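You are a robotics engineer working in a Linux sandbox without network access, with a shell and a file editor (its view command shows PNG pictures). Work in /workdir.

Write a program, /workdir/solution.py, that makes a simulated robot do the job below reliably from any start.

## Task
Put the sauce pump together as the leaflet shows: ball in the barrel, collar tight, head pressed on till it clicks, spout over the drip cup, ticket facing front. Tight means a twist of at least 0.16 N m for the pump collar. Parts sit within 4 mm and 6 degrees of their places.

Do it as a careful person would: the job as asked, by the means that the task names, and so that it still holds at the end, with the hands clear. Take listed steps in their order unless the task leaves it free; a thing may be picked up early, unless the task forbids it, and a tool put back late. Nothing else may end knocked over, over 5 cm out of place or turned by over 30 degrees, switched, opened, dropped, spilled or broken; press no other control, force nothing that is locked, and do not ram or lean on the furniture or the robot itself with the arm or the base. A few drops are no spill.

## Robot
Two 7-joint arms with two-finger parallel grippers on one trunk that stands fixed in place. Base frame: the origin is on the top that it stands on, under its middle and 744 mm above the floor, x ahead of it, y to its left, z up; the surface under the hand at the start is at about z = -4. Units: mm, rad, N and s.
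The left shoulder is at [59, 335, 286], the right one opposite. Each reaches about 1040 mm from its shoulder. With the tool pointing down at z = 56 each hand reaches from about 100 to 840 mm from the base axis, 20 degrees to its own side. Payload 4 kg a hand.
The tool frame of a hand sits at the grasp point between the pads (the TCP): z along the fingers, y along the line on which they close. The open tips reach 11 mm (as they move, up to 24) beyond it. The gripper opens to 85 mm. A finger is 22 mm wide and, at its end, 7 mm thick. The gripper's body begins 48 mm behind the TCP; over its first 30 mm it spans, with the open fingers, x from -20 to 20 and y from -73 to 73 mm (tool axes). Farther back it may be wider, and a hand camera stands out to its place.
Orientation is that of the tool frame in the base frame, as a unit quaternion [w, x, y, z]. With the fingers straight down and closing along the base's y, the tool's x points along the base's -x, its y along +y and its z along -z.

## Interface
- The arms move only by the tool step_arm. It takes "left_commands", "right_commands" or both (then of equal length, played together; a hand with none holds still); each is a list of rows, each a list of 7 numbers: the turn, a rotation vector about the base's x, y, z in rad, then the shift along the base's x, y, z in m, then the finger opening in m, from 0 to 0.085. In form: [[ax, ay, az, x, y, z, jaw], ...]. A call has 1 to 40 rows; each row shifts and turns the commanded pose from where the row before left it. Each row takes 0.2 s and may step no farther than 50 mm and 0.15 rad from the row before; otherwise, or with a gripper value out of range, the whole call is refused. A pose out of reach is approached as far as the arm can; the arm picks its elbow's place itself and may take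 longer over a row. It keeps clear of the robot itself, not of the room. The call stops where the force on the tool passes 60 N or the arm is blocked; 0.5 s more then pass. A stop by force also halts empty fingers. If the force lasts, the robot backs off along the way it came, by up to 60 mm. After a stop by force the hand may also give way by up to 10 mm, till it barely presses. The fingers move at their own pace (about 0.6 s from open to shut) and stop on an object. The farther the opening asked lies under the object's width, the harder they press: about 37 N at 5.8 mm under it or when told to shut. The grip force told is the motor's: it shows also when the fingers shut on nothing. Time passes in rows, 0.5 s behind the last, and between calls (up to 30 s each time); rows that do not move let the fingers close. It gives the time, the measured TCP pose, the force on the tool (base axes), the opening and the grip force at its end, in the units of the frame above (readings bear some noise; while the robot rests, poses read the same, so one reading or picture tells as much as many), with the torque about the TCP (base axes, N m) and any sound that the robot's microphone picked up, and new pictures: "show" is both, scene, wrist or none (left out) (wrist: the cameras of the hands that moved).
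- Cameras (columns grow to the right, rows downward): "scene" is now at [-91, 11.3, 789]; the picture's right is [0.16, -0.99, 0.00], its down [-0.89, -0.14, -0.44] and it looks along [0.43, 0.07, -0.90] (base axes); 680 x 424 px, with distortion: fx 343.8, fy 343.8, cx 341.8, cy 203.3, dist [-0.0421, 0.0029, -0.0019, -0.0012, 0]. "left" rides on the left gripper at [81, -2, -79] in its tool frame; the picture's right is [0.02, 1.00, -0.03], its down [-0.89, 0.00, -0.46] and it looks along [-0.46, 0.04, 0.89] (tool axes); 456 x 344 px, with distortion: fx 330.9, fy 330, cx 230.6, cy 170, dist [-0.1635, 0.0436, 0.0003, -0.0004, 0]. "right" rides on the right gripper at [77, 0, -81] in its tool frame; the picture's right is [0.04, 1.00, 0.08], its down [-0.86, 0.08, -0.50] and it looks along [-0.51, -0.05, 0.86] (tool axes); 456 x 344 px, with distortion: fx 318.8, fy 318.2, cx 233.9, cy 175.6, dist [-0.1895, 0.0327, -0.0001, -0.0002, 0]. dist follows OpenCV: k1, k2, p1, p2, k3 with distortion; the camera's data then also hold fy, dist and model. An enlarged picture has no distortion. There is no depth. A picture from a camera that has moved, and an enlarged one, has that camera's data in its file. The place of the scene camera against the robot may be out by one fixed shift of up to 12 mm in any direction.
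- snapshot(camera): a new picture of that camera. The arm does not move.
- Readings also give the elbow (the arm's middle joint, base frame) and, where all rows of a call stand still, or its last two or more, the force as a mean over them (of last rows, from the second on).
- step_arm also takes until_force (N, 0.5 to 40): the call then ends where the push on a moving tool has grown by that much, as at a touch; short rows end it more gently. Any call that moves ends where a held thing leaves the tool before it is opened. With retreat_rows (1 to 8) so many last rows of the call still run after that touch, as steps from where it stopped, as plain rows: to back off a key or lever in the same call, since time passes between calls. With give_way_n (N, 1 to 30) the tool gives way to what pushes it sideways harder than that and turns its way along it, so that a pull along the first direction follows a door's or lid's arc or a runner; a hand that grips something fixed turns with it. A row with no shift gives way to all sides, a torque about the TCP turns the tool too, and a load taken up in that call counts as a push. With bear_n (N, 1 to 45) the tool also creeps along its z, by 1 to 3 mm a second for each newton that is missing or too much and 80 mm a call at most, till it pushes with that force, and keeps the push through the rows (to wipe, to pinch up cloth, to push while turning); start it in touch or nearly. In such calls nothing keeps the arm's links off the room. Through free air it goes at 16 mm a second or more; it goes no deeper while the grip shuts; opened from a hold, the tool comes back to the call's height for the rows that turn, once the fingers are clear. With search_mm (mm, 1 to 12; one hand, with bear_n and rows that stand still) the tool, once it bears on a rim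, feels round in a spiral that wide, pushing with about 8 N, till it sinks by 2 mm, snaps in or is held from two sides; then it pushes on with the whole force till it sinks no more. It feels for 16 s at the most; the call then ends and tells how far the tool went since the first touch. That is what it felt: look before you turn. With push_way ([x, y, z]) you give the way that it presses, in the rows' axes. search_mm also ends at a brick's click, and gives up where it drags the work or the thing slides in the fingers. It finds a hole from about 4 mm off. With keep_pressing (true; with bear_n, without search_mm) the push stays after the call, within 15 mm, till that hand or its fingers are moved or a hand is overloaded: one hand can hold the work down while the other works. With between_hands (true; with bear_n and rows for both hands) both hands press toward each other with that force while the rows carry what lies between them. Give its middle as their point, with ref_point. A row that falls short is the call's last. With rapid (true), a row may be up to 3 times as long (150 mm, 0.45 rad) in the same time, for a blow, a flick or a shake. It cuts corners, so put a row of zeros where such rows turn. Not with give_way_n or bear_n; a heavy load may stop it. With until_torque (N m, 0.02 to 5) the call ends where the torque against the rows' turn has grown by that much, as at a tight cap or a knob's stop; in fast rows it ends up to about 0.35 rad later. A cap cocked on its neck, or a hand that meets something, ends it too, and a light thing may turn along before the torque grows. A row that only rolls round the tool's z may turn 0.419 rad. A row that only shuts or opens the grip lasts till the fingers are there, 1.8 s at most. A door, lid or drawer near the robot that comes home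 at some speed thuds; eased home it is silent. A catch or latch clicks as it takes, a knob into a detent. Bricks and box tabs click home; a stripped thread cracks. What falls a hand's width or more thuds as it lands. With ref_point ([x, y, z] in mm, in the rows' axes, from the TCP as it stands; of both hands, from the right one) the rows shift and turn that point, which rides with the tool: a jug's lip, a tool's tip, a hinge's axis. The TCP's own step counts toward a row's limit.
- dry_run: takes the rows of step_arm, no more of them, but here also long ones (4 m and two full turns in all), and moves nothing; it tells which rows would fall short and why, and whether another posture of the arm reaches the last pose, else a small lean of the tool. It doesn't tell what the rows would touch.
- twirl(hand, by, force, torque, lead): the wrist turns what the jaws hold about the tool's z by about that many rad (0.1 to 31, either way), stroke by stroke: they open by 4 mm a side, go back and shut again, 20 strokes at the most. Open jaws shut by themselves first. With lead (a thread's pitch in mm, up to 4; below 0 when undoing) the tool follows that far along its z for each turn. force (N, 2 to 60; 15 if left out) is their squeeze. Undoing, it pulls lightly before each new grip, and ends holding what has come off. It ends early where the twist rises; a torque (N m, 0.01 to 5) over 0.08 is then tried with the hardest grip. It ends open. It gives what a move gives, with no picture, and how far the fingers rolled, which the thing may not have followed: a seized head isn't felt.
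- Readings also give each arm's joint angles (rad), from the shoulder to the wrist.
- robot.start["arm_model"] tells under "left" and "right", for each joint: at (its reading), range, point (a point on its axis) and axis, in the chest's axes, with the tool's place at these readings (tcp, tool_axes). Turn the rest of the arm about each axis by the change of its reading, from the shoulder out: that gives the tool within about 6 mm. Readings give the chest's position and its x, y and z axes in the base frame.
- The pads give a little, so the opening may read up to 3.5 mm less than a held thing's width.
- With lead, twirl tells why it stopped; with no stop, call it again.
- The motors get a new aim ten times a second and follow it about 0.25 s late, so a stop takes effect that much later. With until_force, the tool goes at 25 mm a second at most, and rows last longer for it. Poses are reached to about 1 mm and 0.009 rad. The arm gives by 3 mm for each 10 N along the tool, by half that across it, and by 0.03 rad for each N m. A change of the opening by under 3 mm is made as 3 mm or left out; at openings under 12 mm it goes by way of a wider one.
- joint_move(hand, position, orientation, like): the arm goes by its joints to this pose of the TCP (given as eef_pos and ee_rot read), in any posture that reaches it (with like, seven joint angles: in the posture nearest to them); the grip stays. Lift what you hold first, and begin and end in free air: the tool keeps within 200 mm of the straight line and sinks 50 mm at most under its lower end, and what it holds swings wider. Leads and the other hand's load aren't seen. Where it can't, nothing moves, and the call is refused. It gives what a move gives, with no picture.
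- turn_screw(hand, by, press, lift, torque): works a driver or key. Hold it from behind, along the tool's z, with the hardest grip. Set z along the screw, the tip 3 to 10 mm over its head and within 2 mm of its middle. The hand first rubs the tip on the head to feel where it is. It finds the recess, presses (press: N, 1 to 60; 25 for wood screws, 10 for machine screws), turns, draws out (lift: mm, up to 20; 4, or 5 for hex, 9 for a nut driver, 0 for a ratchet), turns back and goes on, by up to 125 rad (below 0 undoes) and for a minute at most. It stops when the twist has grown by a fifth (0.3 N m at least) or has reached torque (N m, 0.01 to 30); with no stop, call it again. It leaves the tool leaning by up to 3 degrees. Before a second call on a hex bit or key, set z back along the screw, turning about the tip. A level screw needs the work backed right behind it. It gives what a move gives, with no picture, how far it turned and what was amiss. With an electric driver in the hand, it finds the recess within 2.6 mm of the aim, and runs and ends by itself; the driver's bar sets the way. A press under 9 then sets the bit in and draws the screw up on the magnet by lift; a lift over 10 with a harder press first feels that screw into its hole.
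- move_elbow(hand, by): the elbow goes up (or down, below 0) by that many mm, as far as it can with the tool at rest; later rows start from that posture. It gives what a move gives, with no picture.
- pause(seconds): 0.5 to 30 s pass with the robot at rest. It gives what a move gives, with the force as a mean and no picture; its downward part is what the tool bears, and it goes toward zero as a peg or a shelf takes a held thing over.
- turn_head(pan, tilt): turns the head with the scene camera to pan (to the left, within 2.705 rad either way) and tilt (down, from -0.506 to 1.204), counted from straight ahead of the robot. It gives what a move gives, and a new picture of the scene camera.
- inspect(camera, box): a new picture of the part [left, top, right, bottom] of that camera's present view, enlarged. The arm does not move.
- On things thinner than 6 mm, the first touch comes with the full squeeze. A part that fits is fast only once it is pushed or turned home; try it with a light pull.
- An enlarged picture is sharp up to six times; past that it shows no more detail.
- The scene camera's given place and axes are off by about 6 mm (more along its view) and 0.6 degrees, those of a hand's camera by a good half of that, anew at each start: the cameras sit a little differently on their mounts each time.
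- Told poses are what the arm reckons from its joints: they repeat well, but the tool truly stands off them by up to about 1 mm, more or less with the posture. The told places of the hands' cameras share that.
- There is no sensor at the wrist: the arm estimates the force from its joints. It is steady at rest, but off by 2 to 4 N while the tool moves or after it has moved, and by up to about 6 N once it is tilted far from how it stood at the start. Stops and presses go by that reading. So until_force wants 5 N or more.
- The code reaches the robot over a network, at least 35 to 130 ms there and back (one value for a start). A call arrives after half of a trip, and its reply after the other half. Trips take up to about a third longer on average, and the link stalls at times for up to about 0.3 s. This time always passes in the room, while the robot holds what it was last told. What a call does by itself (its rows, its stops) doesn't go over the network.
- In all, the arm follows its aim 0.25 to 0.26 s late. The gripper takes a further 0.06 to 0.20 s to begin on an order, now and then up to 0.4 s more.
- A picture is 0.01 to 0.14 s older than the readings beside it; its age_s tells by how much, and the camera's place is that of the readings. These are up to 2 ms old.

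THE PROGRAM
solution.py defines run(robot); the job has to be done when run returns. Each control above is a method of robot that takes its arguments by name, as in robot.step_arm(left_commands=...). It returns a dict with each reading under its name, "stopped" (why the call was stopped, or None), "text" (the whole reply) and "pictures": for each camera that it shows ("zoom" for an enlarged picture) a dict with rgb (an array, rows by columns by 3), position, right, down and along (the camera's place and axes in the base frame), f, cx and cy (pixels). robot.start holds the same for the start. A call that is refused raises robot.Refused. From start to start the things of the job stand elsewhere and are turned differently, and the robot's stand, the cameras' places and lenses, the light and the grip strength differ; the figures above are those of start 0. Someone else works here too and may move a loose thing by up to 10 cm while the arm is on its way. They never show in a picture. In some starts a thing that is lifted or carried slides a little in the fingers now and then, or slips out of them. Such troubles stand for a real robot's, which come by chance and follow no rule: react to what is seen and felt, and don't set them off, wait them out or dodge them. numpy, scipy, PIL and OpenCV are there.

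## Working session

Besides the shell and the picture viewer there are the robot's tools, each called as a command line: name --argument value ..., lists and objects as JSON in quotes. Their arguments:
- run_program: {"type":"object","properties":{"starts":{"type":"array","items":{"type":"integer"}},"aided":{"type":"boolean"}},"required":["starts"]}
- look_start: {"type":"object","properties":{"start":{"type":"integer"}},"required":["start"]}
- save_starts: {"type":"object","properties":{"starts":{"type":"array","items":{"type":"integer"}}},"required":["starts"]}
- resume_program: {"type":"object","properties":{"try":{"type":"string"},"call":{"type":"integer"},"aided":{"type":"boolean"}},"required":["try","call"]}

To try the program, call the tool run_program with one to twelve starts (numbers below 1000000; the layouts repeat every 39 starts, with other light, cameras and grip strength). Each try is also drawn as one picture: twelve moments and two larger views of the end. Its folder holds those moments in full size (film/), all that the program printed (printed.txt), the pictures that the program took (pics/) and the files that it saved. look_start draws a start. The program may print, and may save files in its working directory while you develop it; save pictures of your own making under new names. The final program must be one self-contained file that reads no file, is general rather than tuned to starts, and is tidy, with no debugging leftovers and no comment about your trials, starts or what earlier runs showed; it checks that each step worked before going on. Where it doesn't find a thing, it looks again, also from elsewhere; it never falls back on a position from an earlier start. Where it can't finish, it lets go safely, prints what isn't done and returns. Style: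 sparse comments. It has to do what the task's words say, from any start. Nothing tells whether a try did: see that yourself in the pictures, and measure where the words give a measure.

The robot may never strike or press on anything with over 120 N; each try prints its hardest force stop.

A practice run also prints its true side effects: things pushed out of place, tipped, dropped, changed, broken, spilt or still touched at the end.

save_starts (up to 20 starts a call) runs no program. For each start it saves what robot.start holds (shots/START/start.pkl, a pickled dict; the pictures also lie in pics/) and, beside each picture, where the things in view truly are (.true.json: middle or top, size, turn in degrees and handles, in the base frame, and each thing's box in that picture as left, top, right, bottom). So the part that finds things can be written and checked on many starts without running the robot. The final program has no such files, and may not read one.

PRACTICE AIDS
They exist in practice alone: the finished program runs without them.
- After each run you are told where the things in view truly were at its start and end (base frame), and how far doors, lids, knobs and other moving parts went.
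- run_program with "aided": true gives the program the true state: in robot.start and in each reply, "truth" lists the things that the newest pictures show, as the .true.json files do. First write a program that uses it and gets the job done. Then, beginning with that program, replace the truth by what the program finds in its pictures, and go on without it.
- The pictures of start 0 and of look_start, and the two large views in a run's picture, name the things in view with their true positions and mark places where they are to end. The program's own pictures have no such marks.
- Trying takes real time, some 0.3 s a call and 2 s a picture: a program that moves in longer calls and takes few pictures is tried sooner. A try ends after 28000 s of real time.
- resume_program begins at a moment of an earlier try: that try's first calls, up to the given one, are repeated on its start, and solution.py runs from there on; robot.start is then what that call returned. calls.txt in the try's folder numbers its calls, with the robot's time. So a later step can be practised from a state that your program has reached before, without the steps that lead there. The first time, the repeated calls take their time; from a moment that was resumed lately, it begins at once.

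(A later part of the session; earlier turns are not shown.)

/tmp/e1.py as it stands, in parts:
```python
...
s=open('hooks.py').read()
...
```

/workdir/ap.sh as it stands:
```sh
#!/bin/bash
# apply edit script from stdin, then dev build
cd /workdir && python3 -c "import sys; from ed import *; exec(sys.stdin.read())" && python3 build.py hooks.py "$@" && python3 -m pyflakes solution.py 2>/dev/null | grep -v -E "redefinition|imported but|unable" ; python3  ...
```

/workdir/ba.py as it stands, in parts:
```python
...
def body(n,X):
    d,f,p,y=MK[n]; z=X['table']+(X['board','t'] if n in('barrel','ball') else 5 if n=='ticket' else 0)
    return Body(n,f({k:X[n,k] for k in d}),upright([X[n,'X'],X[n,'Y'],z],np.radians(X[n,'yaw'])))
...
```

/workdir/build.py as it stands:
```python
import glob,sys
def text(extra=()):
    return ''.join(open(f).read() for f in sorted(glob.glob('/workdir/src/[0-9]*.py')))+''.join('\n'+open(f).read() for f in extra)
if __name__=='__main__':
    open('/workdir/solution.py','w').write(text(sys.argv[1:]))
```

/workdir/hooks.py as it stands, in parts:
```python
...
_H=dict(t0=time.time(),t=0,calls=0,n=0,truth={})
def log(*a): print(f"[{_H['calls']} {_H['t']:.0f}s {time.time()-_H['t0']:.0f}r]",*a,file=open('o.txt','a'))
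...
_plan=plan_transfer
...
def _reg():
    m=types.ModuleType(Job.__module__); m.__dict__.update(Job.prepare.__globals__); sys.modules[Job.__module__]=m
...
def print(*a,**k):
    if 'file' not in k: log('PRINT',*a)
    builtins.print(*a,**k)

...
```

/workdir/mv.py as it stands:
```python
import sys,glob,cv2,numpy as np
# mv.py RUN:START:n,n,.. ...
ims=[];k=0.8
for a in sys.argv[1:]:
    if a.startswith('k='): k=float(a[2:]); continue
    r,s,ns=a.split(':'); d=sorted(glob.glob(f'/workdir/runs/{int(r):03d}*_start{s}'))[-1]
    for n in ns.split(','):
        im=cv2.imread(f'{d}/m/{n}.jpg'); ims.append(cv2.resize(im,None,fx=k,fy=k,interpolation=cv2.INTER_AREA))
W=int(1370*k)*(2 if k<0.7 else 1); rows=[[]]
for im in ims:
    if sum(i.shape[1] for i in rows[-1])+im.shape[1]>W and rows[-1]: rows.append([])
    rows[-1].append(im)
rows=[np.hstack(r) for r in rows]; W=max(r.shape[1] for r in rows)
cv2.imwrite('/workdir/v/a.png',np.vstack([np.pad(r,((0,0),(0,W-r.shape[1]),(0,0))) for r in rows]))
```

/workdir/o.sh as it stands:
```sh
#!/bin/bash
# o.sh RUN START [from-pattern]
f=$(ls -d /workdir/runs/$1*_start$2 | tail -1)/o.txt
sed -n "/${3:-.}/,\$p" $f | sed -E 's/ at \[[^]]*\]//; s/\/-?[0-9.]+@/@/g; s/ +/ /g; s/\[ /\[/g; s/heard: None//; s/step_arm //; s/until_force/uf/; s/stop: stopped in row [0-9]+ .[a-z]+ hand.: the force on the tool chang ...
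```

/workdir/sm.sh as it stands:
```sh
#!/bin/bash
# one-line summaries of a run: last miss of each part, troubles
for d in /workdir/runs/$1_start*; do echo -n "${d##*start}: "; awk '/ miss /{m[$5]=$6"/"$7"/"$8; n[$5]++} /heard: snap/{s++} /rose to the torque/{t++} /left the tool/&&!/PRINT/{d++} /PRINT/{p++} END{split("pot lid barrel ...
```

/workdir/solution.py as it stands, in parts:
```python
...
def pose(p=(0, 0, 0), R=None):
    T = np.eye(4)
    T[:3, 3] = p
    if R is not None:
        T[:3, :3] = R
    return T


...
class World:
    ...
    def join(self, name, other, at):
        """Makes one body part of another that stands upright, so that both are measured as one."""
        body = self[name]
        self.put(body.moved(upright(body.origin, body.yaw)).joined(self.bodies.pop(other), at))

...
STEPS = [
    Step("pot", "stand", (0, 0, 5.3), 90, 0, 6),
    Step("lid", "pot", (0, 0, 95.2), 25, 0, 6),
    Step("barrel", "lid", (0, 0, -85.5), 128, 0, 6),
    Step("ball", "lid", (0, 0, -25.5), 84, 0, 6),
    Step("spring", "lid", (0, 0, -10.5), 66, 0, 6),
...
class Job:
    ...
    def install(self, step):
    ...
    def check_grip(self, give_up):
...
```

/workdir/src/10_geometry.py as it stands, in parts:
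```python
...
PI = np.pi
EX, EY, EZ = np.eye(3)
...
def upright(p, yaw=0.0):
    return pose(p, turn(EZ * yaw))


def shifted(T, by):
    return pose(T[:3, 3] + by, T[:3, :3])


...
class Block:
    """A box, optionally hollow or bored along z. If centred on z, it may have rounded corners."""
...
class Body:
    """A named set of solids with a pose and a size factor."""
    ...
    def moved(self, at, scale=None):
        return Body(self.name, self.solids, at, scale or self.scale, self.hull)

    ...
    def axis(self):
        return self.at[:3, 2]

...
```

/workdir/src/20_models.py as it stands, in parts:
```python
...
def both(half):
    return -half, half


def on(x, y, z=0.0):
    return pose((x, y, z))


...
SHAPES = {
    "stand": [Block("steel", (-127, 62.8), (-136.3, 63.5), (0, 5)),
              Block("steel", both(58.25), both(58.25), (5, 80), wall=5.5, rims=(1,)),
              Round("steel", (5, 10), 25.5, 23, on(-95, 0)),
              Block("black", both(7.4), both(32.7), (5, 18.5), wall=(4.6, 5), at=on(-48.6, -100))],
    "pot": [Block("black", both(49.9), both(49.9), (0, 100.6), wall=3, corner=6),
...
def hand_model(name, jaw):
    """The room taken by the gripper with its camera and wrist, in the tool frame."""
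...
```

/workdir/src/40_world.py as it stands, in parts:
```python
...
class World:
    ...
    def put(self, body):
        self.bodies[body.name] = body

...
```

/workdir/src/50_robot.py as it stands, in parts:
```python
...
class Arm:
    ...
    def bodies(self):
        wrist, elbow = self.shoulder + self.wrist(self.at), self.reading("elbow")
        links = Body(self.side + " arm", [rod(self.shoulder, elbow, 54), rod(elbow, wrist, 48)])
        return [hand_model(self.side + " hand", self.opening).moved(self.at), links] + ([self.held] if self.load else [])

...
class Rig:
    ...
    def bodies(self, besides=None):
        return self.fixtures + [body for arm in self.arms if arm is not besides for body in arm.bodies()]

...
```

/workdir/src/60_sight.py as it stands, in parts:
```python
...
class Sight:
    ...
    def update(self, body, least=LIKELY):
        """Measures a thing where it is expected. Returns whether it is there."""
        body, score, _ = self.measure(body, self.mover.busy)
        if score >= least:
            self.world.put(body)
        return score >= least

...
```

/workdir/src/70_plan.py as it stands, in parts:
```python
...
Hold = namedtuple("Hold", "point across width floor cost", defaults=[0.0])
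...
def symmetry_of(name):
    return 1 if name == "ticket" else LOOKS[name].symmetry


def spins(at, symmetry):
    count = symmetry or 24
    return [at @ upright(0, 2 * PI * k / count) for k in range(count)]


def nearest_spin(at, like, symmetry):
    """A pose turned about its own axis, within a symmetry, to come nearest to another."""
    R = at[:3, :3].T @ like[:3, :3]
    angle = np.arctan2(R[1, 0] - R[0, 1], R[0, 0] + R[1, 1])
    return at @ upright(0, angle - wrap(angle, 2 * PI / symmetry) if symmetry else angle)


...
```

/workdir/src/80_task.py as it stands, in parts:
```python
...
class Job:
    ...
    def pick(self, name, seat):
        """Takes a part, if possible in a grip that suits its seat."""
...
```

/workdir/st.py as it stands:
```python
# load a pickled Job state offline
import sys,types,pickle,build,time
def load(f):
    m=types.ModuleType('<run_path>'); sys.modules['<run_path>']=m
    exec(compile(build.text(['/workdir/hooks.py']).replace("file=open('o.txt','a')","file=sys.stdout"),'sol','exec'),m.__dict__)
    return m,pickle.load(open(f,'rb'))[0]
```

```bash
cd /workdir && ./ap.sh <<'EOF'
sub('70','''    stances = spins(body.at, symmetry_of(body.name) if abs(body.axis[2]) > 0.9 else 1)
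''','''    symmetry = symmetry_of(body.name) if abs(body.axis[2]) > 0.9 else 1
    stances = spins(nearest_spin(body.at, mover.world["stand"].at, symmetry), symmetry)
''')
sub('70','Hold((0, 0, 29), EY, 50.4, 26.5, 6)','Hold((0, 0, 29), EY, 50.4, 27.1, 6)')
sub('70','''    "head": [Hold((0, 0, 17), EY, 32.5, 8), Hold((-94.3, 0, 5), EX, 8.4, 7.5), Hold((-30, 0, 16.5), EZ, 8.4, -20, 60)],
    "cup": [Hold((0, 0, 22), EY, 51.5, 11), Hold((0, 0, 8), EY, 46, 14)],''','''    "head": [Hold((0, 0, 17), EY, 32.5, 8), Hold((-94.3, 0, 5), EX, 8.4, 7.5), Hold((-35, 0, 16.4), EY, 8.4, 12, 20),
             Hold((-30, 0, 16.5), EZ, 8.4, -20, 60)],
    "cup": [Hold((0, 0, 22), EY, 51.5, 11), Hold((0, 0, 8), EY, 46, 14), Hold((0, 22.5, 21), EY, 5.5, 16, 30)],''')
sub('80','''(above > 3.5 or name == "head" and name not in self.fastened):''','''(above > 5 if name in self.fastened else above > 3.5 or name == "head"):''')
EOF
cat > t34.py <<'EOF'
from st import *
from builtins import print
m,j=load('runs/038_start10/state_pot.pkl'); globals().update({k:v for k,v in m.__dict__.items() if k not in('print','sys','run')})
w=j.world; del w.bodies['plunger']; c=w.bodies.pop('collar'); s=w['stand']; print(w.scale,s.origin,c.origin)
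for n,at in [('collar',shifted(c.at,(s.origin-c.origin)*(1,1,0)+d)) for d in ((0,0,0),(1.2,-1,0),(0,2,-0.7))]+[('cup',s.at@on(10,5,5)),('head',s.at@upright((27,27,5),PI/4))]:
    b=Body(n,SHAPES[n],at,w.scale); w.put(b); t=time.time(); p=m._plan(j.mover,b,None); print(n,p and (p.cost,p.grip.jaw,p.grip.cost,p.pick[2,2],b.top-hand_model('h',p.grip.width).moved(p.pick).foot),time.time()-t); del w.bodies[n]
EOF
python3 t34.py; W=150 ./o.sh 038 4 "STEP ticket" | grep -E "m[0-9]+ ticket|miss tick"; python3 mv.py k=0.8 038:4:$(grep -o "m[0-9]* ticket" runs/038_start4/o.txt | tail -2 | grep -o "[0-9]*" | tr '\n' ',' | sed 's/,$//')
```

```text
0.9761849227697088 [350.1 160.5  -6.3] [357.  178.1  -0.2]
collar (np.float64(21.538599323306), np.float64(55.19972010759332), np.float64(9.324675324675326), np.float64(-0.9999527218479559), np.float64(3.486087837638177)) 40.081910371780396
collar (np.float64(22.319714054434723), np.float64(55.19972010759332), np.float64(9.324675324675326), np.float64(-0.9999527218479559), np.float64(3.486087837638177)) 38.732011556625366
collar (np.float64(22.78424963326776), np.float64(55.19972010759332), np.float64(9.324675324675326), np.float64(-0.9999527218479559), np.float64(3.4860878376381734)) 41.76316738128662
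cup None 31.78262996673584
head (np.float64(35.033604254146134), np.float64(22.199953351265556), np.float64(20.6524064171123), np.float64(-1.0), np.float64(13.621375258589204)) 1.4407219886779785
[552 609s 1106r] miss ticket 460.3 -7.2 167.4
[560 623s 1119r] m60 ticket 0.80 s0.63@0.4 l0.87@0.7 r0.83@0.7 tilt 0.1 err [0.1 -0.3 -1.4]
[565 625s 1122r] m61 ticket 0.84 s0.61@0.5 l0.92@1.0 r0.80@0.7 tilt 0.4 err [0.3 0.4 0.2]
[574 640s 1144r] m62 ticket 0.73 s0.83@0.6 l0.68@0.7 r0.77@0.7 tilt 0.8 err [0.1 -0.1 0.1]
[581 646s 1153r] m63 ticket 0.82 s0.82@0.5 l0.89@0.9 r0.75@0.7 tilt 4.2 err [0.5 -0.3 -1.8]
[581 646s 1153r] miss ticket 3.0 -1.8 4.2
[587 658s 1163r] m64 ticket 0.80 s0.86@0.7 r0.78@0.7 tilt 4.1 err [0.7 -1.1 -1.7]
[587 658s 1163r] miss ticket 3.3 -1.7 4.1
```

View /workdir/v/a.png

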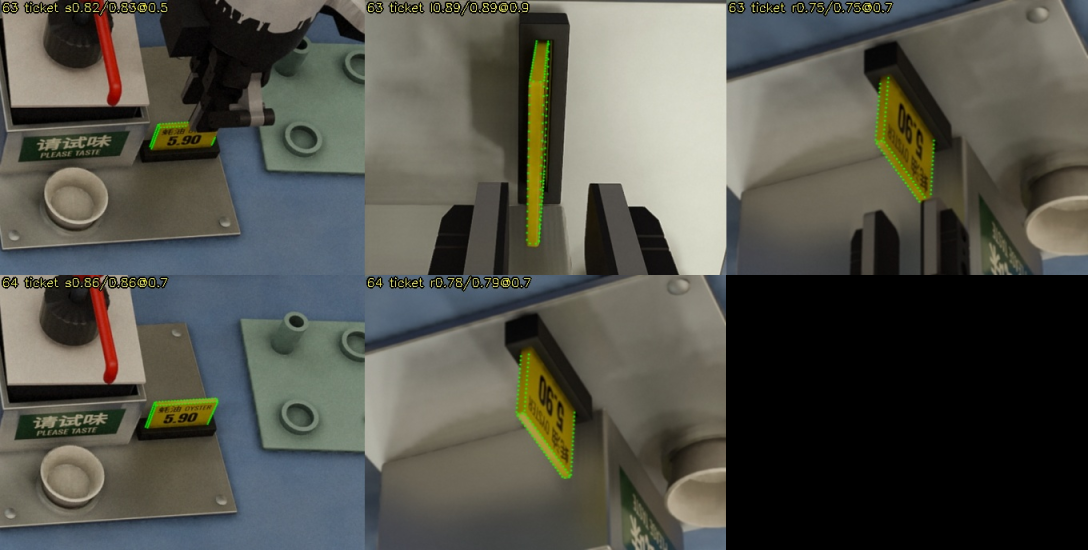

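```bash
cd /workdir && ./ap.sh <<'EOF'
sub('70',', Hold((0, 22.5, 21), EY, 5.5, 16, 30)]',']')
sub('20','''wall=(4.6, 5), at=on(-48.6, -100))],''','''wall=(4.6, 5), at=on(-48.6, -100)),
              Block("black", both(2.8), both(27.7), (5, 6.8), at=on(-48.6, -100), rims=())],''')
EOF
```

```text
(no output)
```

run_program --starts '[49,20,21,22,23,24,25,26]'

```text
start 49: the program ran to its end; ended at 789 s after 564 calls; force stops 0; side effects: none; picture: runs/039_start49/film.png
truly, at the start (base frame, mm): square sauce pot middle [433.0, 541.0, 42.0], turned 113.0 degrees; sauce pot lid middle [278.0, 335.0, 6.0], turned 5.0 degrees; pump barrel middle [439.0, -48.0, 61.0], turned -68.0 degrees; valve ball middle [359.0, -85.0, 5.0], turned 8.0 degrees; pump spring middle [152.0, 9.0, 9.0], turned -106.0 degrees; pump plunger middle [319.0, 125.0, 31.0], turned -132.0 degrees; drip cup middle [153.0, -135.0, 5.0], turned -72.0 degrees; pump collar middle [358.0, 178.0, 13.0], turned 61.0 degrees; pump head middle [363.0, -236.0, 6.0], turned -77.0 degrees; draining board middle [391.0, -62.0, 14.0], turned -77.0 degrees; leaflet middle [597.0, 102.0, 126.0], turned -86.0 degrees; tasting cups carton middle [577.0, 628.0, 89.0], turned -71.0 degrees
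truly, at the end (base frame, mm): square sauce pot middle [350.0, 161.0, 47.0], turned 5.0 degrees; sauce pot lid middle [350.0, 161.0, 105.0], turned 5.0 degrees; pump plunger middle [349.0, 161.0, 149.0], turned -142.0 degrees; drip cup middle [259.0, 150.0, 11.0], turned 100.0 degrees; oyster sauce ticket middle [315.0, 57.0, 22.0], turned -83.0 degrees; pump collar middle [350.0, 161.0, 123.0], turned -106.0 degrees; pump head middle [309.0, 156.0, 185.0], turned -84.0 degrees; ticket rest middle [145.0, 477.0, 0.0], turned -106.0 degrees; tasting cups carton middle [577.0, 628.0, 89.0], turned -71.0 degrees
Trouble with the pot: there was no way to grip the collar.

start 20: the program ran to its end; ended at 605 s after 500 calls; force stops 0; side effects: none; picture: runs/039_start20/film.png
truly, at the start (base frame, mm): square sauce pot middle [479.0, 381.0, 48.0], turned -83.0 degrees; sauce pot lid middle [195.0, 407.0, 12.0], turned -153.0 degrees; pump barrel middle [474.0, -83.0, 67.0], turned 22.0 degrees; valve ball middle [397.0, -153.0, 10.0], turned -9.0 degrees; pump spring middle [284.0, 192.0, 21.0], turned -54.0 degrees; pump plunger middle [92.0, -175.0, 31.0], turned -83.0 degrees; drip cup middle [271.0, -113.0, 10.0], turned -75.0 degrees; oyster sauce ticket middle [323.0, 412.0, 25.0], turned 91.0 degrees; pump collar middle [140.0, -50.0, 13.0], turned 98.0 degrees; pump head middle [449.0, -232.0, 11.0], turned -110.0 degrees; ticket rest middle [323.0, 412.0, 5.0], turned -89.0 degrees; leaflet middle [644.0, 54.0, 126.0], turned -92.0 degrees; draining board middle [456.0, -119.0, 20.0], turned -92.0 degrees; tasting cups carton middle [637.0, 600.0, 95.0], turned -32.0 degrees
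truly, at the end (base frame, mm): square sauce pot middle [391.0, 154.0, 53.0], turned 177.0 degrees; sauce pot lid middle [390.0, 154.0, 112.0], turned 177.0 degrees; pump plunger middle [390.0, 153.0, 156.0], turned -28.0 degrees; drip cup middle [298.0, 155.0, 16.0], turned 89.0 degrees; oyster sauce ticket middle [342.0, 55.0, 27.0], turned -91.0 degrees; pump collar middle [390.0, 154.0, 130.0], turned -94.0 degrees; pump head middle [349.0, 154.0, 193.0], turned -91.0 degrees; ticket rest middle [323.0, 412.0, 5.0], turned -89.0 degrees

start 21: the program ran to its end; ended at 584 s after 483 calls; force stops 0; side effects: none; picture: runs/039_start21/film.png
truly, at the start (base frame, mm): square sauce pot middle [465.0, 469.0, 50.0], turned 156.0 degrees; sauce pot lid middle [244.0, 372.0, 14.0], turned -97.0 degrees; pump barrel middle [452.0, -38.0, 69.0], turned -67.0 degrees; valve ball middle [380.0, -38.0, 12.0], turned 155.0 degrees; pump spring middle [327.0, -178.0, 17.0], turned 169.0 degrees; pump plunger middle [208.0, 142.0, 33.0], turned -129.0 degrees; drip cup middle [244.0, -76.0, 12.0], turned 146.0 degrees; oyster sauce ticket middle [371.0, 565.0, 27.0], turned 77.0 degrees; pump collar middle [251.0, 50.0, 15.0], turned -142.0 degrees; pump head middle [240.0, -192.0, 13.0], turned -102.0 degrees; leaflet middle [652.0, 217.0, 132.0], turned -97.0 degrees; draining board middle [409.0, -29.0, 22.0], turned -110.0 degrees; tasting cups carton middle [613.0, -294.0, 107.0], turned -97.0 degrees; ticket rest middle [371.0, 565.0, 7.0], turned -103.0 degrees
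truly, at the end (base frame, mm): square sauce pot middle [397.0, 213.0, 55.0], turned 82.0 degrees; sauce pot lid middle [396.0, 215.0, 114.0], turned 172.0 degrees; pump barrel middle [397.0, 215.0, 80.0], turned -165.0 degrees; valve ball middle [397.0, 216.0, 82.0], turned 58.0 degrees; pump plunger middle [397.0, 215.0, 158.0], turned 133.0 degrees; drip cup middle [305.0, 222.0, 18.0], turned -40.0 degrees; oyster sauce ticket middle [341.0, 120.0, 29.0], turned -96.0 degrees; pump collar middle [396.0, 215.0, 132.0], turned -64.0 degrees; pump head middle [356.0, 219.0, 196.0], turned -95.0 degrees; ticket rest middle [371.0, 565.0, 7.0], turned -103.0 degrees

start 22: the program ran to its end; ended at 690 s after 578 calls; force stops 0; side effects: none; picture: runs/039_start22/film.png
truly, at the start (base frame, mm): square sauce pot middle [275.0, 337.0, 41.0], turned -160.0 degrees; sauce pot lid middle [466.0, 495.0, 6.0], turned 48.0 degrees; pump barrel middle [495.0, -73.0, 60.0], turned 8.0 degrees; valve ball middle [404.0, -143.0, 4.0], turned -122.0 degrees; pump spring middle [401.0, -11.0, 9.0], turned 67.0 degrees; pump plunger middle [350.0, -61.0, 25.0], turned -113.0 degrees; drip cup middle [171.0, -153.0, 4.0], turned -44.0 degrees; oyster sauce ticket middle [244.0, 455.0, 19.0], turned 137.0 degrees; pump collar middle [198.0, 43.0, 7.0], turned -87.0 degrees; pump head middle [366.0, -220.0, 5.0], turned 62.0 degrees; leaflet middle [547.0, 181.0, 118.0], turned -86.0 degrees; draining board middle [461.0, -118.0, 14.0], turned -97.0 degrees; tasting cups carton middle [604.0, -332.0, 96.0], turned -123.0 degrees
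truly, at the end (base frame, mm): square sauce pot middle [371.0, 142.0, 47.0], turned 177.0 degrees; sauce pot lid middle [370.0, 142.0, 104.0], turned -3.0 degrees; pump barrel middle [370.0, 141.0, 70.0], turned 9.0 degrees; valve ball middle [370.0, 142.0, 72.0], turned -150.0 degrees; pump spring middle [370.0, 141.0, 98.0], turned 61.0 degrees; pump plunger middle [370.0, 141.0, 147.0], turned -112.0 degrees; drip cup middle [281.0, 143.0, 10.0], turned 60.0 degrees; oyster sauce ticket middle [323.0, 45.0, 21.0], turned -91.0 degrees; pump collar middle [370.0, 142.0, 122.0], turned 116.0 degrees; pump head middle [330.0, 141.0, 183.0], turned -90.0 degrees; ticket rest middle [244.0, 455.0, 0.0], turned -43.0 degrees

start 23: the program ran to its end; ended at 646 s after 595 calls; force stops 0; side effects: none; picture: runs/039_start23/film.png
truly, at the start (base frame, mm): square sauce pot middle [357.0, 353.0, 44.0], turned -71.0 degrees; sauce pot lid middle [210.0, 309.0, 9.0], turned 95.0 degrees; pump barrel middle [440.0, -80.0, 64.0], turned 25.0 degrees; valve ball middle [383.0, -111.0, 7.0], turned -72.0 degrees; pump spring middle [293.0, -101.0, 11.0], turned -57.0 degrees; pump plunger middle [410.0, -174.0, 28.0], turned -2.0 degrees; drip cup middle [186.0, -94.0, 7.0], turned -130.0 degrees; oyster sauce ticket middle [412.0, 493.0, 22.0], turned 80.0 degrees; pump collar middle [203.0, -25.0, 10.0], turned -91.0 degrees; pump head middle [368.0, -254.0, 8.0], turned -86.0 degrees; tasting cups carton middle [628.0, -285.0, 93.0], turned -126.0 degrees; leaflet middle [618.0, 223.0, 122.0], turned -83.0 degrees; draining board middle [417.0, -92.0, 16.0], turned -85.0 degrees; ticket rest middle [412.0, 493.0, 2.0], turned -100.0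 degrees
truly, at the end (base frame, mm): square sauce pot middle [356.0, 151.0, 50.0], turned -89.0 degrees; sauce pot lid middle [357.0, 151.0, 109.0], turned 92.0 degrees; pump barrel middle [357.0, 151.0, 74.0], turned 21.0 degrees; valve ball middle [357.0, 152.0, 76.0], turned -86.0 degrees; pump spring middle [357.0, 150.0, 102.0], turned -62.0 degrees; pump plunger middle [357.0, 151.0, 152.0], turned -2.0 degrees; drip cup middle [262.0, 146.0, 13.0], turned 41.0 degrees; oyster sauce ticket middle [313.0, 49.0, 24.0], turned -87.0 degrees; pump collar middle [357.0, 151.0, 127.0], turned -32.0 degrees; pump head middle [316.0, 149.0, 190.0], turned -87.0 degrees; ticket rest middle [412.0, 493.0, 2.0], turned -100.0 degrees; tasting cups carton middle [591.0, 610.0, 93.0], turned -98.0 degrees
Trouble with the pot: it slipped out of the fingers.
Trouble with the spring: the fingers did not get hold of the spring.

start 24: the program ran to its end; ended at 617 s after 507 calls; force stops 0; side effects: none; picture: runs/039_start24/film.png
truly, at the start (base frame, mm): square sauce pot middle [389.0, 181.0, 42.0], turned 173.0 degrees; sauce pot lid middle [173.0, 60.0, 6.0], turned 4.0 degrees; pump barrel middle [384.0, -229.0, 63.0], turned -68.0 degrees; pump spring middle [476.0, -6.0, 9.0], turned 98.0 degrees; pump plunger middle [155.0, -79.0, 0.0], turned 94.0 degrees; drip cup middle [194.0, -259.0, 4.0], turned -59.0 degrees; oyster sauce ticket middle [340.0, 326.0, 19.0], turned 74.0 degrees; pump collar middle [81.0, -184.0, 7.0], turned -78.0 degrees; pump head middle [224.0, -432.0, 5.0], turned -9.0 degrees; leaflet middle [621.0, -54.0, 116.0], turned -89.0 degrees; tasting cups carton middle [596.0, -545.0, 88.0], turned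 -98.0 degrees; draining board middle [339.0, -255.0, 13.0], turned -101.0 degrees; tasting cups carton middle [682.0, 392.0, 88.0], turned -85.0 degrees; ticket rest middle [340.0, 326.0, -1.0], turned -106.0 degrees
truly, at the end (base frame, mm): square sauce pot middle [358.0, -28.0, 48.0], turned 172.0 degrees; sauce pot lid middle [358.0, -28.0, 109.0], turned -8.0 degrees; pump spring middle [356.0, -28.0, 102.0], turned 94.0 degrees; pump plunger middle [357.0, -28.0, 154.0], turned 161.0 degrees; drip cup middle [262.0, -18.0, 10.0], turned 130.0 degrees; oyster sauce ticket middle [299.0, -124.0, 21.0], turned -96.0 degrees; pump collar middle [358.0, -28.0, 127.0], turned -108.0 degrees; pump head middle [315.0, -23.0, 192.0], turned -96.0 degrees

start 25: the program ran to its end; ended at 790 s after 659 calls; force stops 0; side effects: none; picture: runs/039_start25/film.png
truly, at the start (base frame, mm): square sauce pot middle [390.0, 9.0, 47.0], turned -36.0 degrees; sauce pot lid middle [148.0, 16.0, 11.0], turned -45.0 degrees; pump barrel middle [451.0, -375.0, 67.0], turned 125.0 degrees; valve ball middle [413.0, -450.0, 9.0], turned 117.0 degrees; pump spring middle [273.0, -134.0, 19.0], turned 37.0 degrees; pump plunger middle [307.0, -281.0, 36.0], turned 80.0 degrees; drip cup middle [338.0, -502.0, 9.0], turned -11.0 degrees; oyster sauce ticket middle [359.0, 167.0, 24.0], turned 74.0 degrees; pump collar middle [190.0, -397.0, 12.0], turned -137.0 degrees; pump head middle [421.0, -594.0, 10.0], turned -61.0 degrees; leaflet middle [642.0, -213.0, 132.0], turned -84.0 degrees; tasting cups carton middle [637.0, -653.0, 102.0], turned -90.0 degrees; draining board middle [450.0, -415.0, 18.0], turned -70.0 degrees; tasting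 cups carton middle [590.0, 287.0, 102.0], turned -111.0 degrees; ticket rest middle [359.0, 167.0, 4.0], turned -106.0 degrees
truly, at the end (base frame, mm): square sauce pot middle [370.0, -180.0, 53.0], turned 2.0 degrees; sauce pot lid middle [371.0, -181.0, 112.0], turned -88.0 degrees; pump barrel middle [371.0, -181.0, 77.0], turned -158.0 degrees; pump plunger middle [371.0, -181.0, 157.0], turned 82.0 degrees; drip cup middle [275.0, -187.0, 15.0], turned 81.0 degrees; oyster sauce ticket middle [329.0, -285.0, 26.0], turned -86.0 degrees; pump collar middle [371.0, -181.0, 131.0], turned -123.0 degrees; pump head middle [329.0, -183.0, 195.0], turned -86.0 degrees; child shirts carton middle [475.0, 640.0, 97.0], turned -88.0 degrees; folded red t-shirt middle [30.0, 761.0, 48.0], turned -86.0 degrees; folded red t-shirt middle [26.0, 763.0, 27.0], turned -85.0 degrees; folded red t-shirt middle [25.0, 757.0, 6.0], turned -87.0 degrees
Trouble with the collar: it slipped out of the fingers.
Trouble with the collar: there is no clear way for the right hand.
Trouble with the collar: there is no clear way for the right hand.

start 26: the program ran to its end; ended at 680 s after 556 calls; force stops 0; side effects: none; picture: runs/039_start26/film.png
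truly, at the start (base frame, mm): square sauce pot middle [305.0, 79.0, 40.0], turned 76.0 degrees; sauce pot lid middle [36.0, 167.0, 5.0], turned 120.0 degrees; pump barrel middle [315.0, -275.0, 58.0], turned -82.0 degrees; valve ball middle [237.0, -340.0, 3.0], turned -174.0 degrees; pump spring middle [387.0, -339.0, 8.0], turned -80.0 degrees; pump plunger middle [85.0, -174.0, 23.0], turned -5.0 degrees; drip cup middle [169.0, -218.0, 3.0], turned -48.0 degrees; oyster sauce ticket middle [369.0, 263.0, 18.0], turned 70.0 degrees; pump collar middle [-1.0, -163.0, 6.0], turned -113.0 degrees; tasting cups carton middle [501.0, -529.0, 84.0], turned -111.0 degrees; leaflet middle [537.0, -90.0, 126.0], turned -105.0 degrees; draining board middle [288.0, -300.0, 12.0], turned -109.0 degrees
truly, at the end (base frame, mm): square sauce pot middle [285.0, -59.0, 45.0], turned 82.0 degrees; sauce pot lid middle [285.0, -59.0, 102.0], turned 172.0 degrees; pump spring middle [284.0, -59.0, 95.0], turned -74.0 degrees; pump plunger middle [284.0, -59.0, 144.0], turned -17.0 degrees; drip cup middle [195.0, -48.0, 9.0], turned 170.0 degrees; oyster sauce ticket middle [229.0, -149.0, 20.0], turned -96.0 degrees; pump collar middle [285.0, -59.0, 119.0], turned 156.0 degrees; pump head middle [245.0, -55.0, 181.0], turned -96.0 degrees; tasting cups carton middle [501.0, -529.0, 84.0], turned -111.0 degrees; child shirts carton middle [534.0, 732.0, 95.0], turned -98.0 degrees
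```

```bash
cd /workdir && ./sm.sh 039; ls runs/039_start20/film | tr '\n' ' '; W=150 ./o.sh 039 23 "STEP spring" | sed -n 1,14p;  W=170 ./o.sh 039 25 "STEP collar" | sed -n 6,30p
```

```text
20: pot2 0.6/-0.1/0.1 lid2 0.7/0.4/0.2 bar2 0.7/-0.2/1.7 plu2 1.3/0.9/0.2 col4 0.4/0.5/0.4 hea4 1.0/1.5/0.8 cup3 0.7/0.4/0.1 tic3 0.7/0.2/0.6 snap1 tight1 drops0 prints0
21: pot2 1.4/0.5/0.5 lid2 0.1/0.5/0.2 bar2 1.0/0.8/0.4 plu2 0.7/0.6/0.1 col4 1.2/0.2/0.3 hea4 0.8/1.7/1.3 cup3 0.5/0.0/0.1 tic3 0.9/-0.1/0.5 snap1 tight1 drops0 prints0
22: pot2 0.9/-0.1/0.4 lid2 0.5/0.5/0.2 bar2 0.5/0.1/0.4 plu2 0.3/0.4/0.3 col3 0.3/-0.4/0.5 hea4 0.3/0.6/1.3 cup3 1.4/0.2/0.1 tic6 0.2/0.2/0.1 snap1 tight1 drops0 prints0
23: pot3 1.3/-0.2/0.8 lid2 0.8/0.6/0.1 bar2 0.6/-0.2/0.9 plu2 0.6/0.3/0.1 col4 0.5/-0.2/0.2 hea4 0.9/0.5/0.4 cup3 0.3/-0.1/0.2 tic3 0.7/0.1/0.2 snap1 tight1 drops1 prints2
24: pot2 0.5/-0.1/0.4 lid2 0.7/0.7/0.0 bar2 0.4/-0.0/0.4 plu3 0.5/-0.4/0.2 col4 0.7/-0.8/0.2 hea3 0.4/0.6/1.2 cup3 1.9/0.1/0.1 tic3 1.3/-0.1/0.3 snap1 tight1 drops0 prints0
25: pot2 1.1/-0.1/0.2 lid2 0.6/0.2/0.2 bar2 0.9/0.4/0.6 plu2 0.4/0.5/0.1 col5 0.2/0.8/0.6 hea4 0.9/2.2/1.0 cup3 0.9/0.3/0.2 tic4 0.6/0.0/0.4 snap1 tight1 drops1 prints3
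26: pot2 0.3/-0.1/0.1 lid2 1.0/0.4/0.3 bar2 0.5/0.4/0.6 plu2 0.8/0.4/0.1 col3 0.7/-1.0/0.3 hea4 0.8/0.5/0.6 cup3 1.9/-0.1/0.3 tic4 0.4/-0.1/0.3 snap1 tight1 drops0 prints0
49: pot3 1.5/0.1/0.5 lid2 0.5/0.8/0.3 bar2 0.5/0.8/0.4 plu2 0.9/0.3/0.1 col3 0.3/0.2/0.4 hea4 0.4/2.0/1.0 cup3 0.7/0.3/0.3 tic3 0.5/0.1/0.2 snap1 tight1 drops0 prints1
00_0s.png 01_25s.png 02_55s.png 03_86s.png 04_112s.png 05_142s.png 06_176s.png 07_224s.png 08_285s.png 09_409s.png 10_511s.png 11_605s.png [277 237s 370r] STEP spring
[277 237s 370r] miss spring 261.0 -90.2 0.2
[283 237s 374r] plan spring 0.0r right cost 1.0 grip 0.4 tilt 0 roll 0.1
[289 242s 380r] m31 spring 0.59 s0.76@0.5 l0.46@1.0 r0.69@1.0 tilt 0.9
[291 246s 384r] right {'uf': 8.0} pos [293.7, -100.9, 40.6] F [-1.1, 1.3, 1.9] open 34.3 stop: 
[294 249s 387r] PRINT Trouble with the spring: the fingers did not get hold of the spring.
[294 249s 387r] miss spring 260.5 -89.1 0.9
[300 249s 394r] plan spring 0.0r right cost 1.1 grip 0.4 tilt 1 roll -1.0
[305 253s 398r] m32 spring -0.00 s-0.00@1.0 l-0.00@1.0 r0.00@1.0 tilt 0.9
[312 258s 405r] m33 spring 0.00 s0.00@1.0 l0.00@1.0 r0.00@1.0 tilt 1.0
[330 264s 423r] m34 spring 0.60 s0.76@1.0 l0.58@1.0 r0.56@1.0 tilt 0.2
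[333 264s 444r] settle s1 16cpu 3
[336 264s 458r] m35 spring 0.59 s0.68@1.0 l0.56@1.0 r0.58@1.0 tilt 0.3
[336 264s 458r] plan spring 0.1r left cost 2.3 grip 0.4 tilt 0 roll 1.1
[349 315s 526r] left {} pos [314.8, -280.0, 271.7] F [-0.7, -1.5, 1.2] open 44.9 stop: stopped in row 11 (left hand): the held thing left the tool; the comma heard: thud
[349 315s 526r] PRINT Trouble with the collar: it slipped out of the fingers.
[353 316s 529r] m41 collar 0.04 s0.02@0.9 l0.02@0.9 r0.00@0.9 tilt 0.7
[373 326s 575r] settle s1 20cpu 3
[376 326s 593r] m42 collar 0.11 s0.10@1.0 l0.10@0.6 r0.05@0.9 tilt 179.2
[385 356s 609r] m43 collar 0.03 l-0.01@0.3 r0.04@0.4 tilt 89.5
[387 356s 626r] settle s2 16cpu 2
[389 356s 639r] m44 collar 0.13 l0.04@0.3 r0.11@0.6 tilt 89.5
[392 356s 661r] settle s3 20cpu 3
[395 356s 678r] m45 collar 0.13 s0.09@1.0 l0.09@0.7 r0.08@0.9 tilt 177.9
[406 406s 693r] m46 collar -0.00 s0.00@1.0 r-0.00@0.9 tilt 89.8
[408 406s 703r] settle s4 9cpu 2
[410 406s 712r] m47 collar 0.01 s0.00@1.0 r0.00@0.9 tilt 168.3
[411 406s 718r] settle s5 5cpu 1
[412 406s 722r] m48 collar 0.17 l0.14@0.9 tilt 118.5
[422 430s 730r] m49 collar 0.62 r0.60@1.0 tilt 0.4
[422 430s 730r] miss collar 372.5 -118.4 0.4
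[425 430s 737r] plan collar 4.5r right cost 17.9 grip 10.5 tilt 36 roll -0.0
[429 441s 745r] m50 collar 0.72 r0.70@1.0 tilt 0.2
[431 444s 749r] right {'uf': 8.0} pos [71.4, -411.1, 39.0] F [1.6, -1.2, 1.2] open 65.3 stop: 
[433 447s 754r] PRINT Trouble with the collar: there is no clear way for the right hand.
[434 449s 757r] PRINT Trouble with the collar: there is no clear way for the right hand.
[437 451s 761r] m51 collar 0.15 r0.15@0.9 tilt 11.4
[438 451s 762r] m52 collar 0.33 r0.32@1.0 tilt 33.2
[438 451s 762r] slide [31. 0.1 -7.6] [-0.1 33. 0.3]
```

View /workdir/runs/039_start25/film.png

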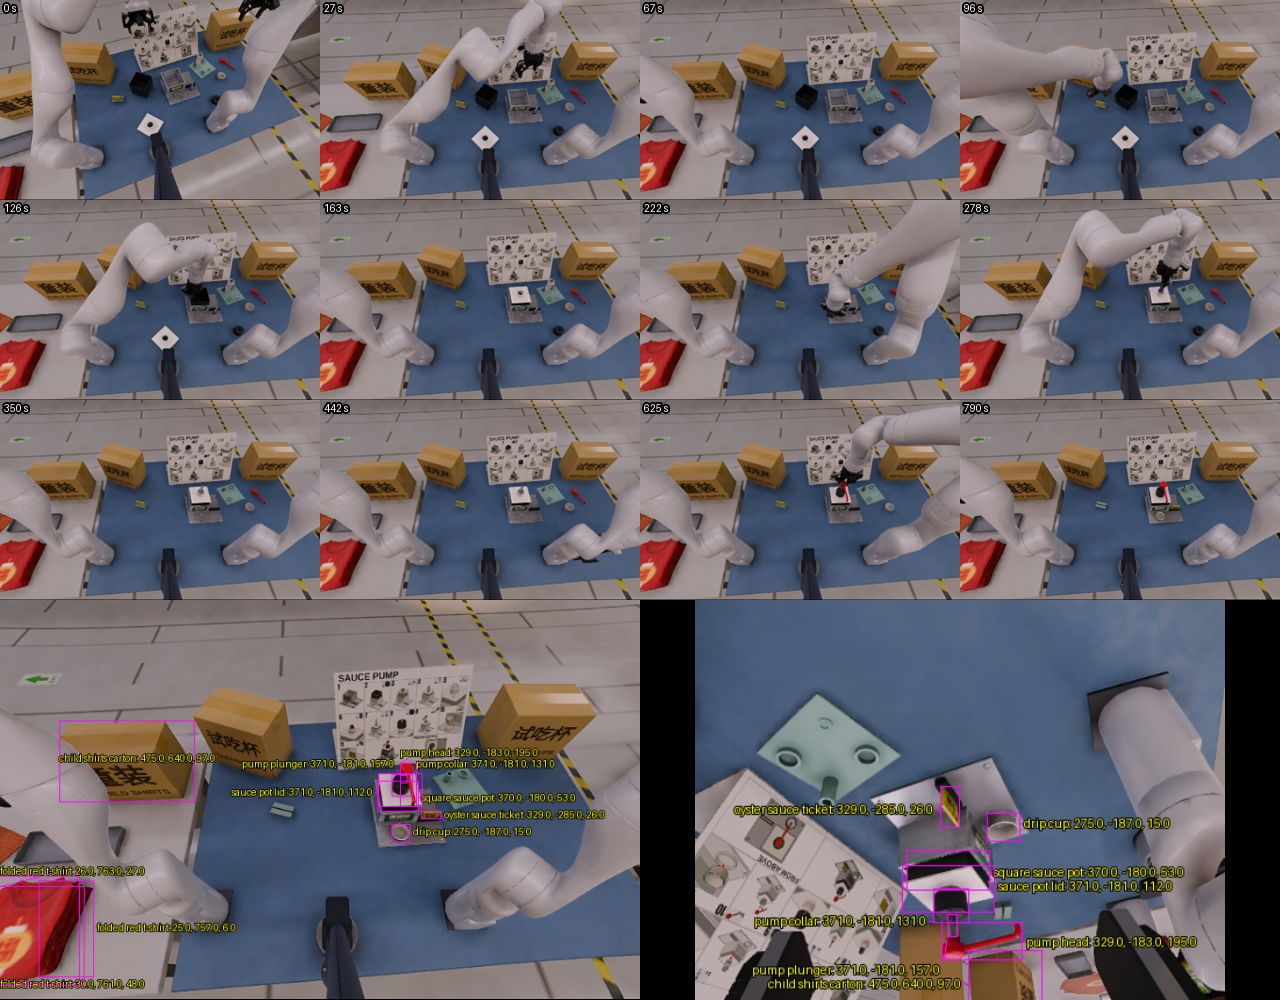

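```bash
cd /workdir && W=130 ./o.sh 039 25 "STEP collar" | sed -n 31,44p; for s in 22 25 26; do echo == $s; W=120 ./o.sh 039 $s "STEP ticket" | sed -n '1,/STEP cup/p' | grep -E "plan|GAP|miss|slide|TOUCH"; done
```

```text
[442 466s 786r] right {'uf': 6.0} pos [262.2, -2.1, 58.2] F [0.9, -2.3, 2.9] open 49.3 stop: 
[447 469s 791r] m53 collar 0.16 s0.12@0.8 l0.05@1.0 r0.43@0.9 tilt 14.6
[454 476s 798r] m54 collar 0.07 s0.08@0.8 l0.10@1.0 r0.06@1.0 tilt 15.8
[472 484s 818r] m55 collar 0.79 s0.81@1.0 l0.77@1.0 r0.80@1.0 tilt 0.2
[472 484s 818r] miss collar 205.6 -118.4 0.2
[475 484s 822r] plan collar 0.7r right cost 4.6 grip 1.5 tilt 12 roll -0.6
[481 496s 833r] m56 collar 0.73 s0.78@1.0 l0.79@0.9 r0.69@1.0 tilt 0.1
[483 499s 836r] right {'uf': 8.0} pos [273.2, -0.3, 37.7] F [0.7, -2.2, 0.0] open 64.9 stop: 
[490 507s 850r] m57 collar 0.64 s0.83@0.3 l0.69@1.0 r0.62@1.0 tilt 0.6
[490 507s 850r] slide [-0.7 0.1 0.7] [0.1 -0.7 -0.1]
[492 513s 860r] right {'uf': 6.0} pos [370.8, -177.3, 166.5] F [0.7, -1.1, 1.4] open 51.3 TOUCH 
[492 513s 860r] GAP 9.62915613712562
[497 516s 866r] m58 collar 0.60 s0.75@0.4 l0.54@0.9 r0.66@0.9 tilt 0.6
[497 516s 866r] miss collar 0.7 10.2 0.6
== 22
[468 571s 969r] miss ticket 416.5 -2.5 132.1
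[468 571s 970r] plan ticket 0.2r left cost 9.3 grip 5.9 tilt 37 roll 1.0
[488 609s 1018r] slide [-1. 0.2 0.3] [0.2 -0.1 -0.3]
[492 611s 1024r] slide [0.2 -0. 0.5] [0. -0.1 -0.1]
[494 615s 1031r] left {'uf': 6.0} pos [323.4, 36.6, 52.8] F [0.7, 0.9, 1.4] open 3.6 TOUCH 
[494 615s 1031r] GAP 0.11790968350453568
[499 618s 1036r] miss ticket 3.7 -0.0 5.0
[499 618s 1036r] plan ticket 0.0r left cost 0.9 grip 0.4 tilt 5 roll -0.8
[514 631s 1055r] slide [-0.8 0.2 0. ] [0. -0.6 -0.2]
[516 635s 1062r] left {'uf': 6.0} pos [323.3, 44.5, 51.4] F [0.9, 0.3, 2.6] open 3.6 TOUCH 
[516 635s 1062r] GAP 0.6676736875738882
[521 638s 1067r] miss ticket 3.4 -0.1 5.2
[521 638s 1067r] plan ticket 0.0r left cost 0.7 grip 0.4 tilt 5 roll -0.7
[536 650s 1086r] slide [-0.5 0.3 -0.2] [0.3 -0.2 -0. ]
[538 655s 1093r] left {'uf': 6.0} pos [324.1, 44.5, 51.1] F [-0.1, 0.1, 0.9] open 3.6 TOUCH 
[538 655s 1093r] GAP 0.672043514930003
[543 657s 1098r] miss ticket 4.6 -0.2 7.4
[543 657s 1098r] plan ticket 0.0r left cost 0.7 grip 0.4 tilt 7 roll -0.7
[558 670s 1117r] slide [-0.9 0.1 -0.9] [0.3 -0.8 0. ]
[560 674s 1123r] left {'uf': 6.0} pos [323.6, 44.8, 51.0] F [0.9, 0.3, 1.2] open 3.6 TOUCH 
[560 674s 1123r] GAP 1.1991721069864028
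[565 677s 1127r] miss ticket 0.6 0.2 0.3
[572 688s 1138r] miss ticket 0.2 0.2 0.1
== 25
[601 722s 1241r] miss ticket 451.8 -5.2 160.4
[601 722s 1241r] plan ticket 0.0r left cost 2.7 grip 0.4 tilt 6 roll 1.8
[618 752s 1276r] slide [-0.3 -0.5 0.6] [0.3 0.4 0. ]
[620 756s 1282r] left {'uf': 6.0} pos [328.9, -285.9, 57.6] F [0.4, -0.7, 1.3] open 4.1 TOUCH 
[620 756s 1282r] GAP 0.21697747970335257
[625 758s 1287r] miss ticket 4.9 -0.2 7.2
[625 758s 1287r] plan ticket 0.1r left cost 2.6 grip 0.4 tilt 7 roll -0.4
[640 770s 1303r] slide [-0.8 -0.4 -0.2] [0.4 0.3 0. ]
[642 775s 1308r] left {'uf': 6.0} pos [329.0, -285.4, 56.8] F [-0.4, -1.4, 1.2] open 4.1 TOUCH 
[642 775s 1308r] GAP 0.15109622613745444
[647 777s 1313r] miss ticket 1.2 0.2 0.4
[653 789s 1324r] miss ticket 0.6 0.0 0.4
== 26
[500 616s 1054r] miss ticket 436.3 -4.7 166.2
[500 616s 1054r] plan ticket 0.0r left cost 1.7 grip 0.4 tilt 2 roll 1.5
[516 644s 1093r] slide [-0.7 -0.6 -0.6] [0.3 1.1 -0.1]
[518 648s 1098r] left {'uf': 6.0} pos [228.9, -150.9, 50.2] F [0.8, -0.3, 1.9] open 3.6 TOUCH 
[518 648s 1098r] GAP 1.1997816256934186
[523 650s 1103r] miss ticket 3.2 -0.3 4.8
[523 650s 1103r] plan ticket 0.0r left cost 0.6 grip 0.4 tilt 5 roll -0.4
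[537 661s 1118r] slide [-0.1 -0.4 -0.4] [0.1 0.6 -0.1]
[539 665s 1124r] left {'uf': 6.0} pos [228.4, -149.7, 50.1] F [0.2, -0.5, 3.2] open 3.6 TOUCH 
[539 665s 1124r] GAP 0.9948920033987534
[544 668s 1128r] miss ticket 0.4 0.3 0.4
[550 679s 1139r] miss ticket 0.4 -0.1 0.3
```

```bash
cd /workdir && cp solution.py v/dev_039.py && cat >> hooks.py <<'EOF'
if _DROP:
    def _assemble(self):
        broken=False
        for step in STEPS[len(self.done):]:
            if broken and step.parent!='stand': continue
            try: self.install(step)
            except Trouble as t:
                log('FAIL',step.part,t); broken=True; self.check_grip(True); continue
            self.done.append(step.part)
            if step.part in ("barrel","plunger","collar"): self.world.join(step.parent,step.part,pose(step.place))
    Job.assemble=_assemble
    def print(*a,**k):
        builtins.print(*a,**k) if 'file' in k else log('PRINT',*a)
    _adv=Job.advance
    def _a(self,step):
        _reg(); pickle.dump((self,_H['calls']),open(f"state_{_H['calls']}.pkl",'wb')); return _adv(self,step)
    Job.advance=_a
EOF
echo '{"pot":0.4,"lid":0.4,"barrel":0.5,"ball":0.5,"spring":0.6,"plunger":0.5,"collar":0.8,"head":1,"cup":1,"ticket":1}' > drop.json; python3 build.py hooks.py; df -h /workdir | tail -1; du -sh runs
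```

```text
/dev/vda        252G   15G   67G  18% /
13G	runs
```

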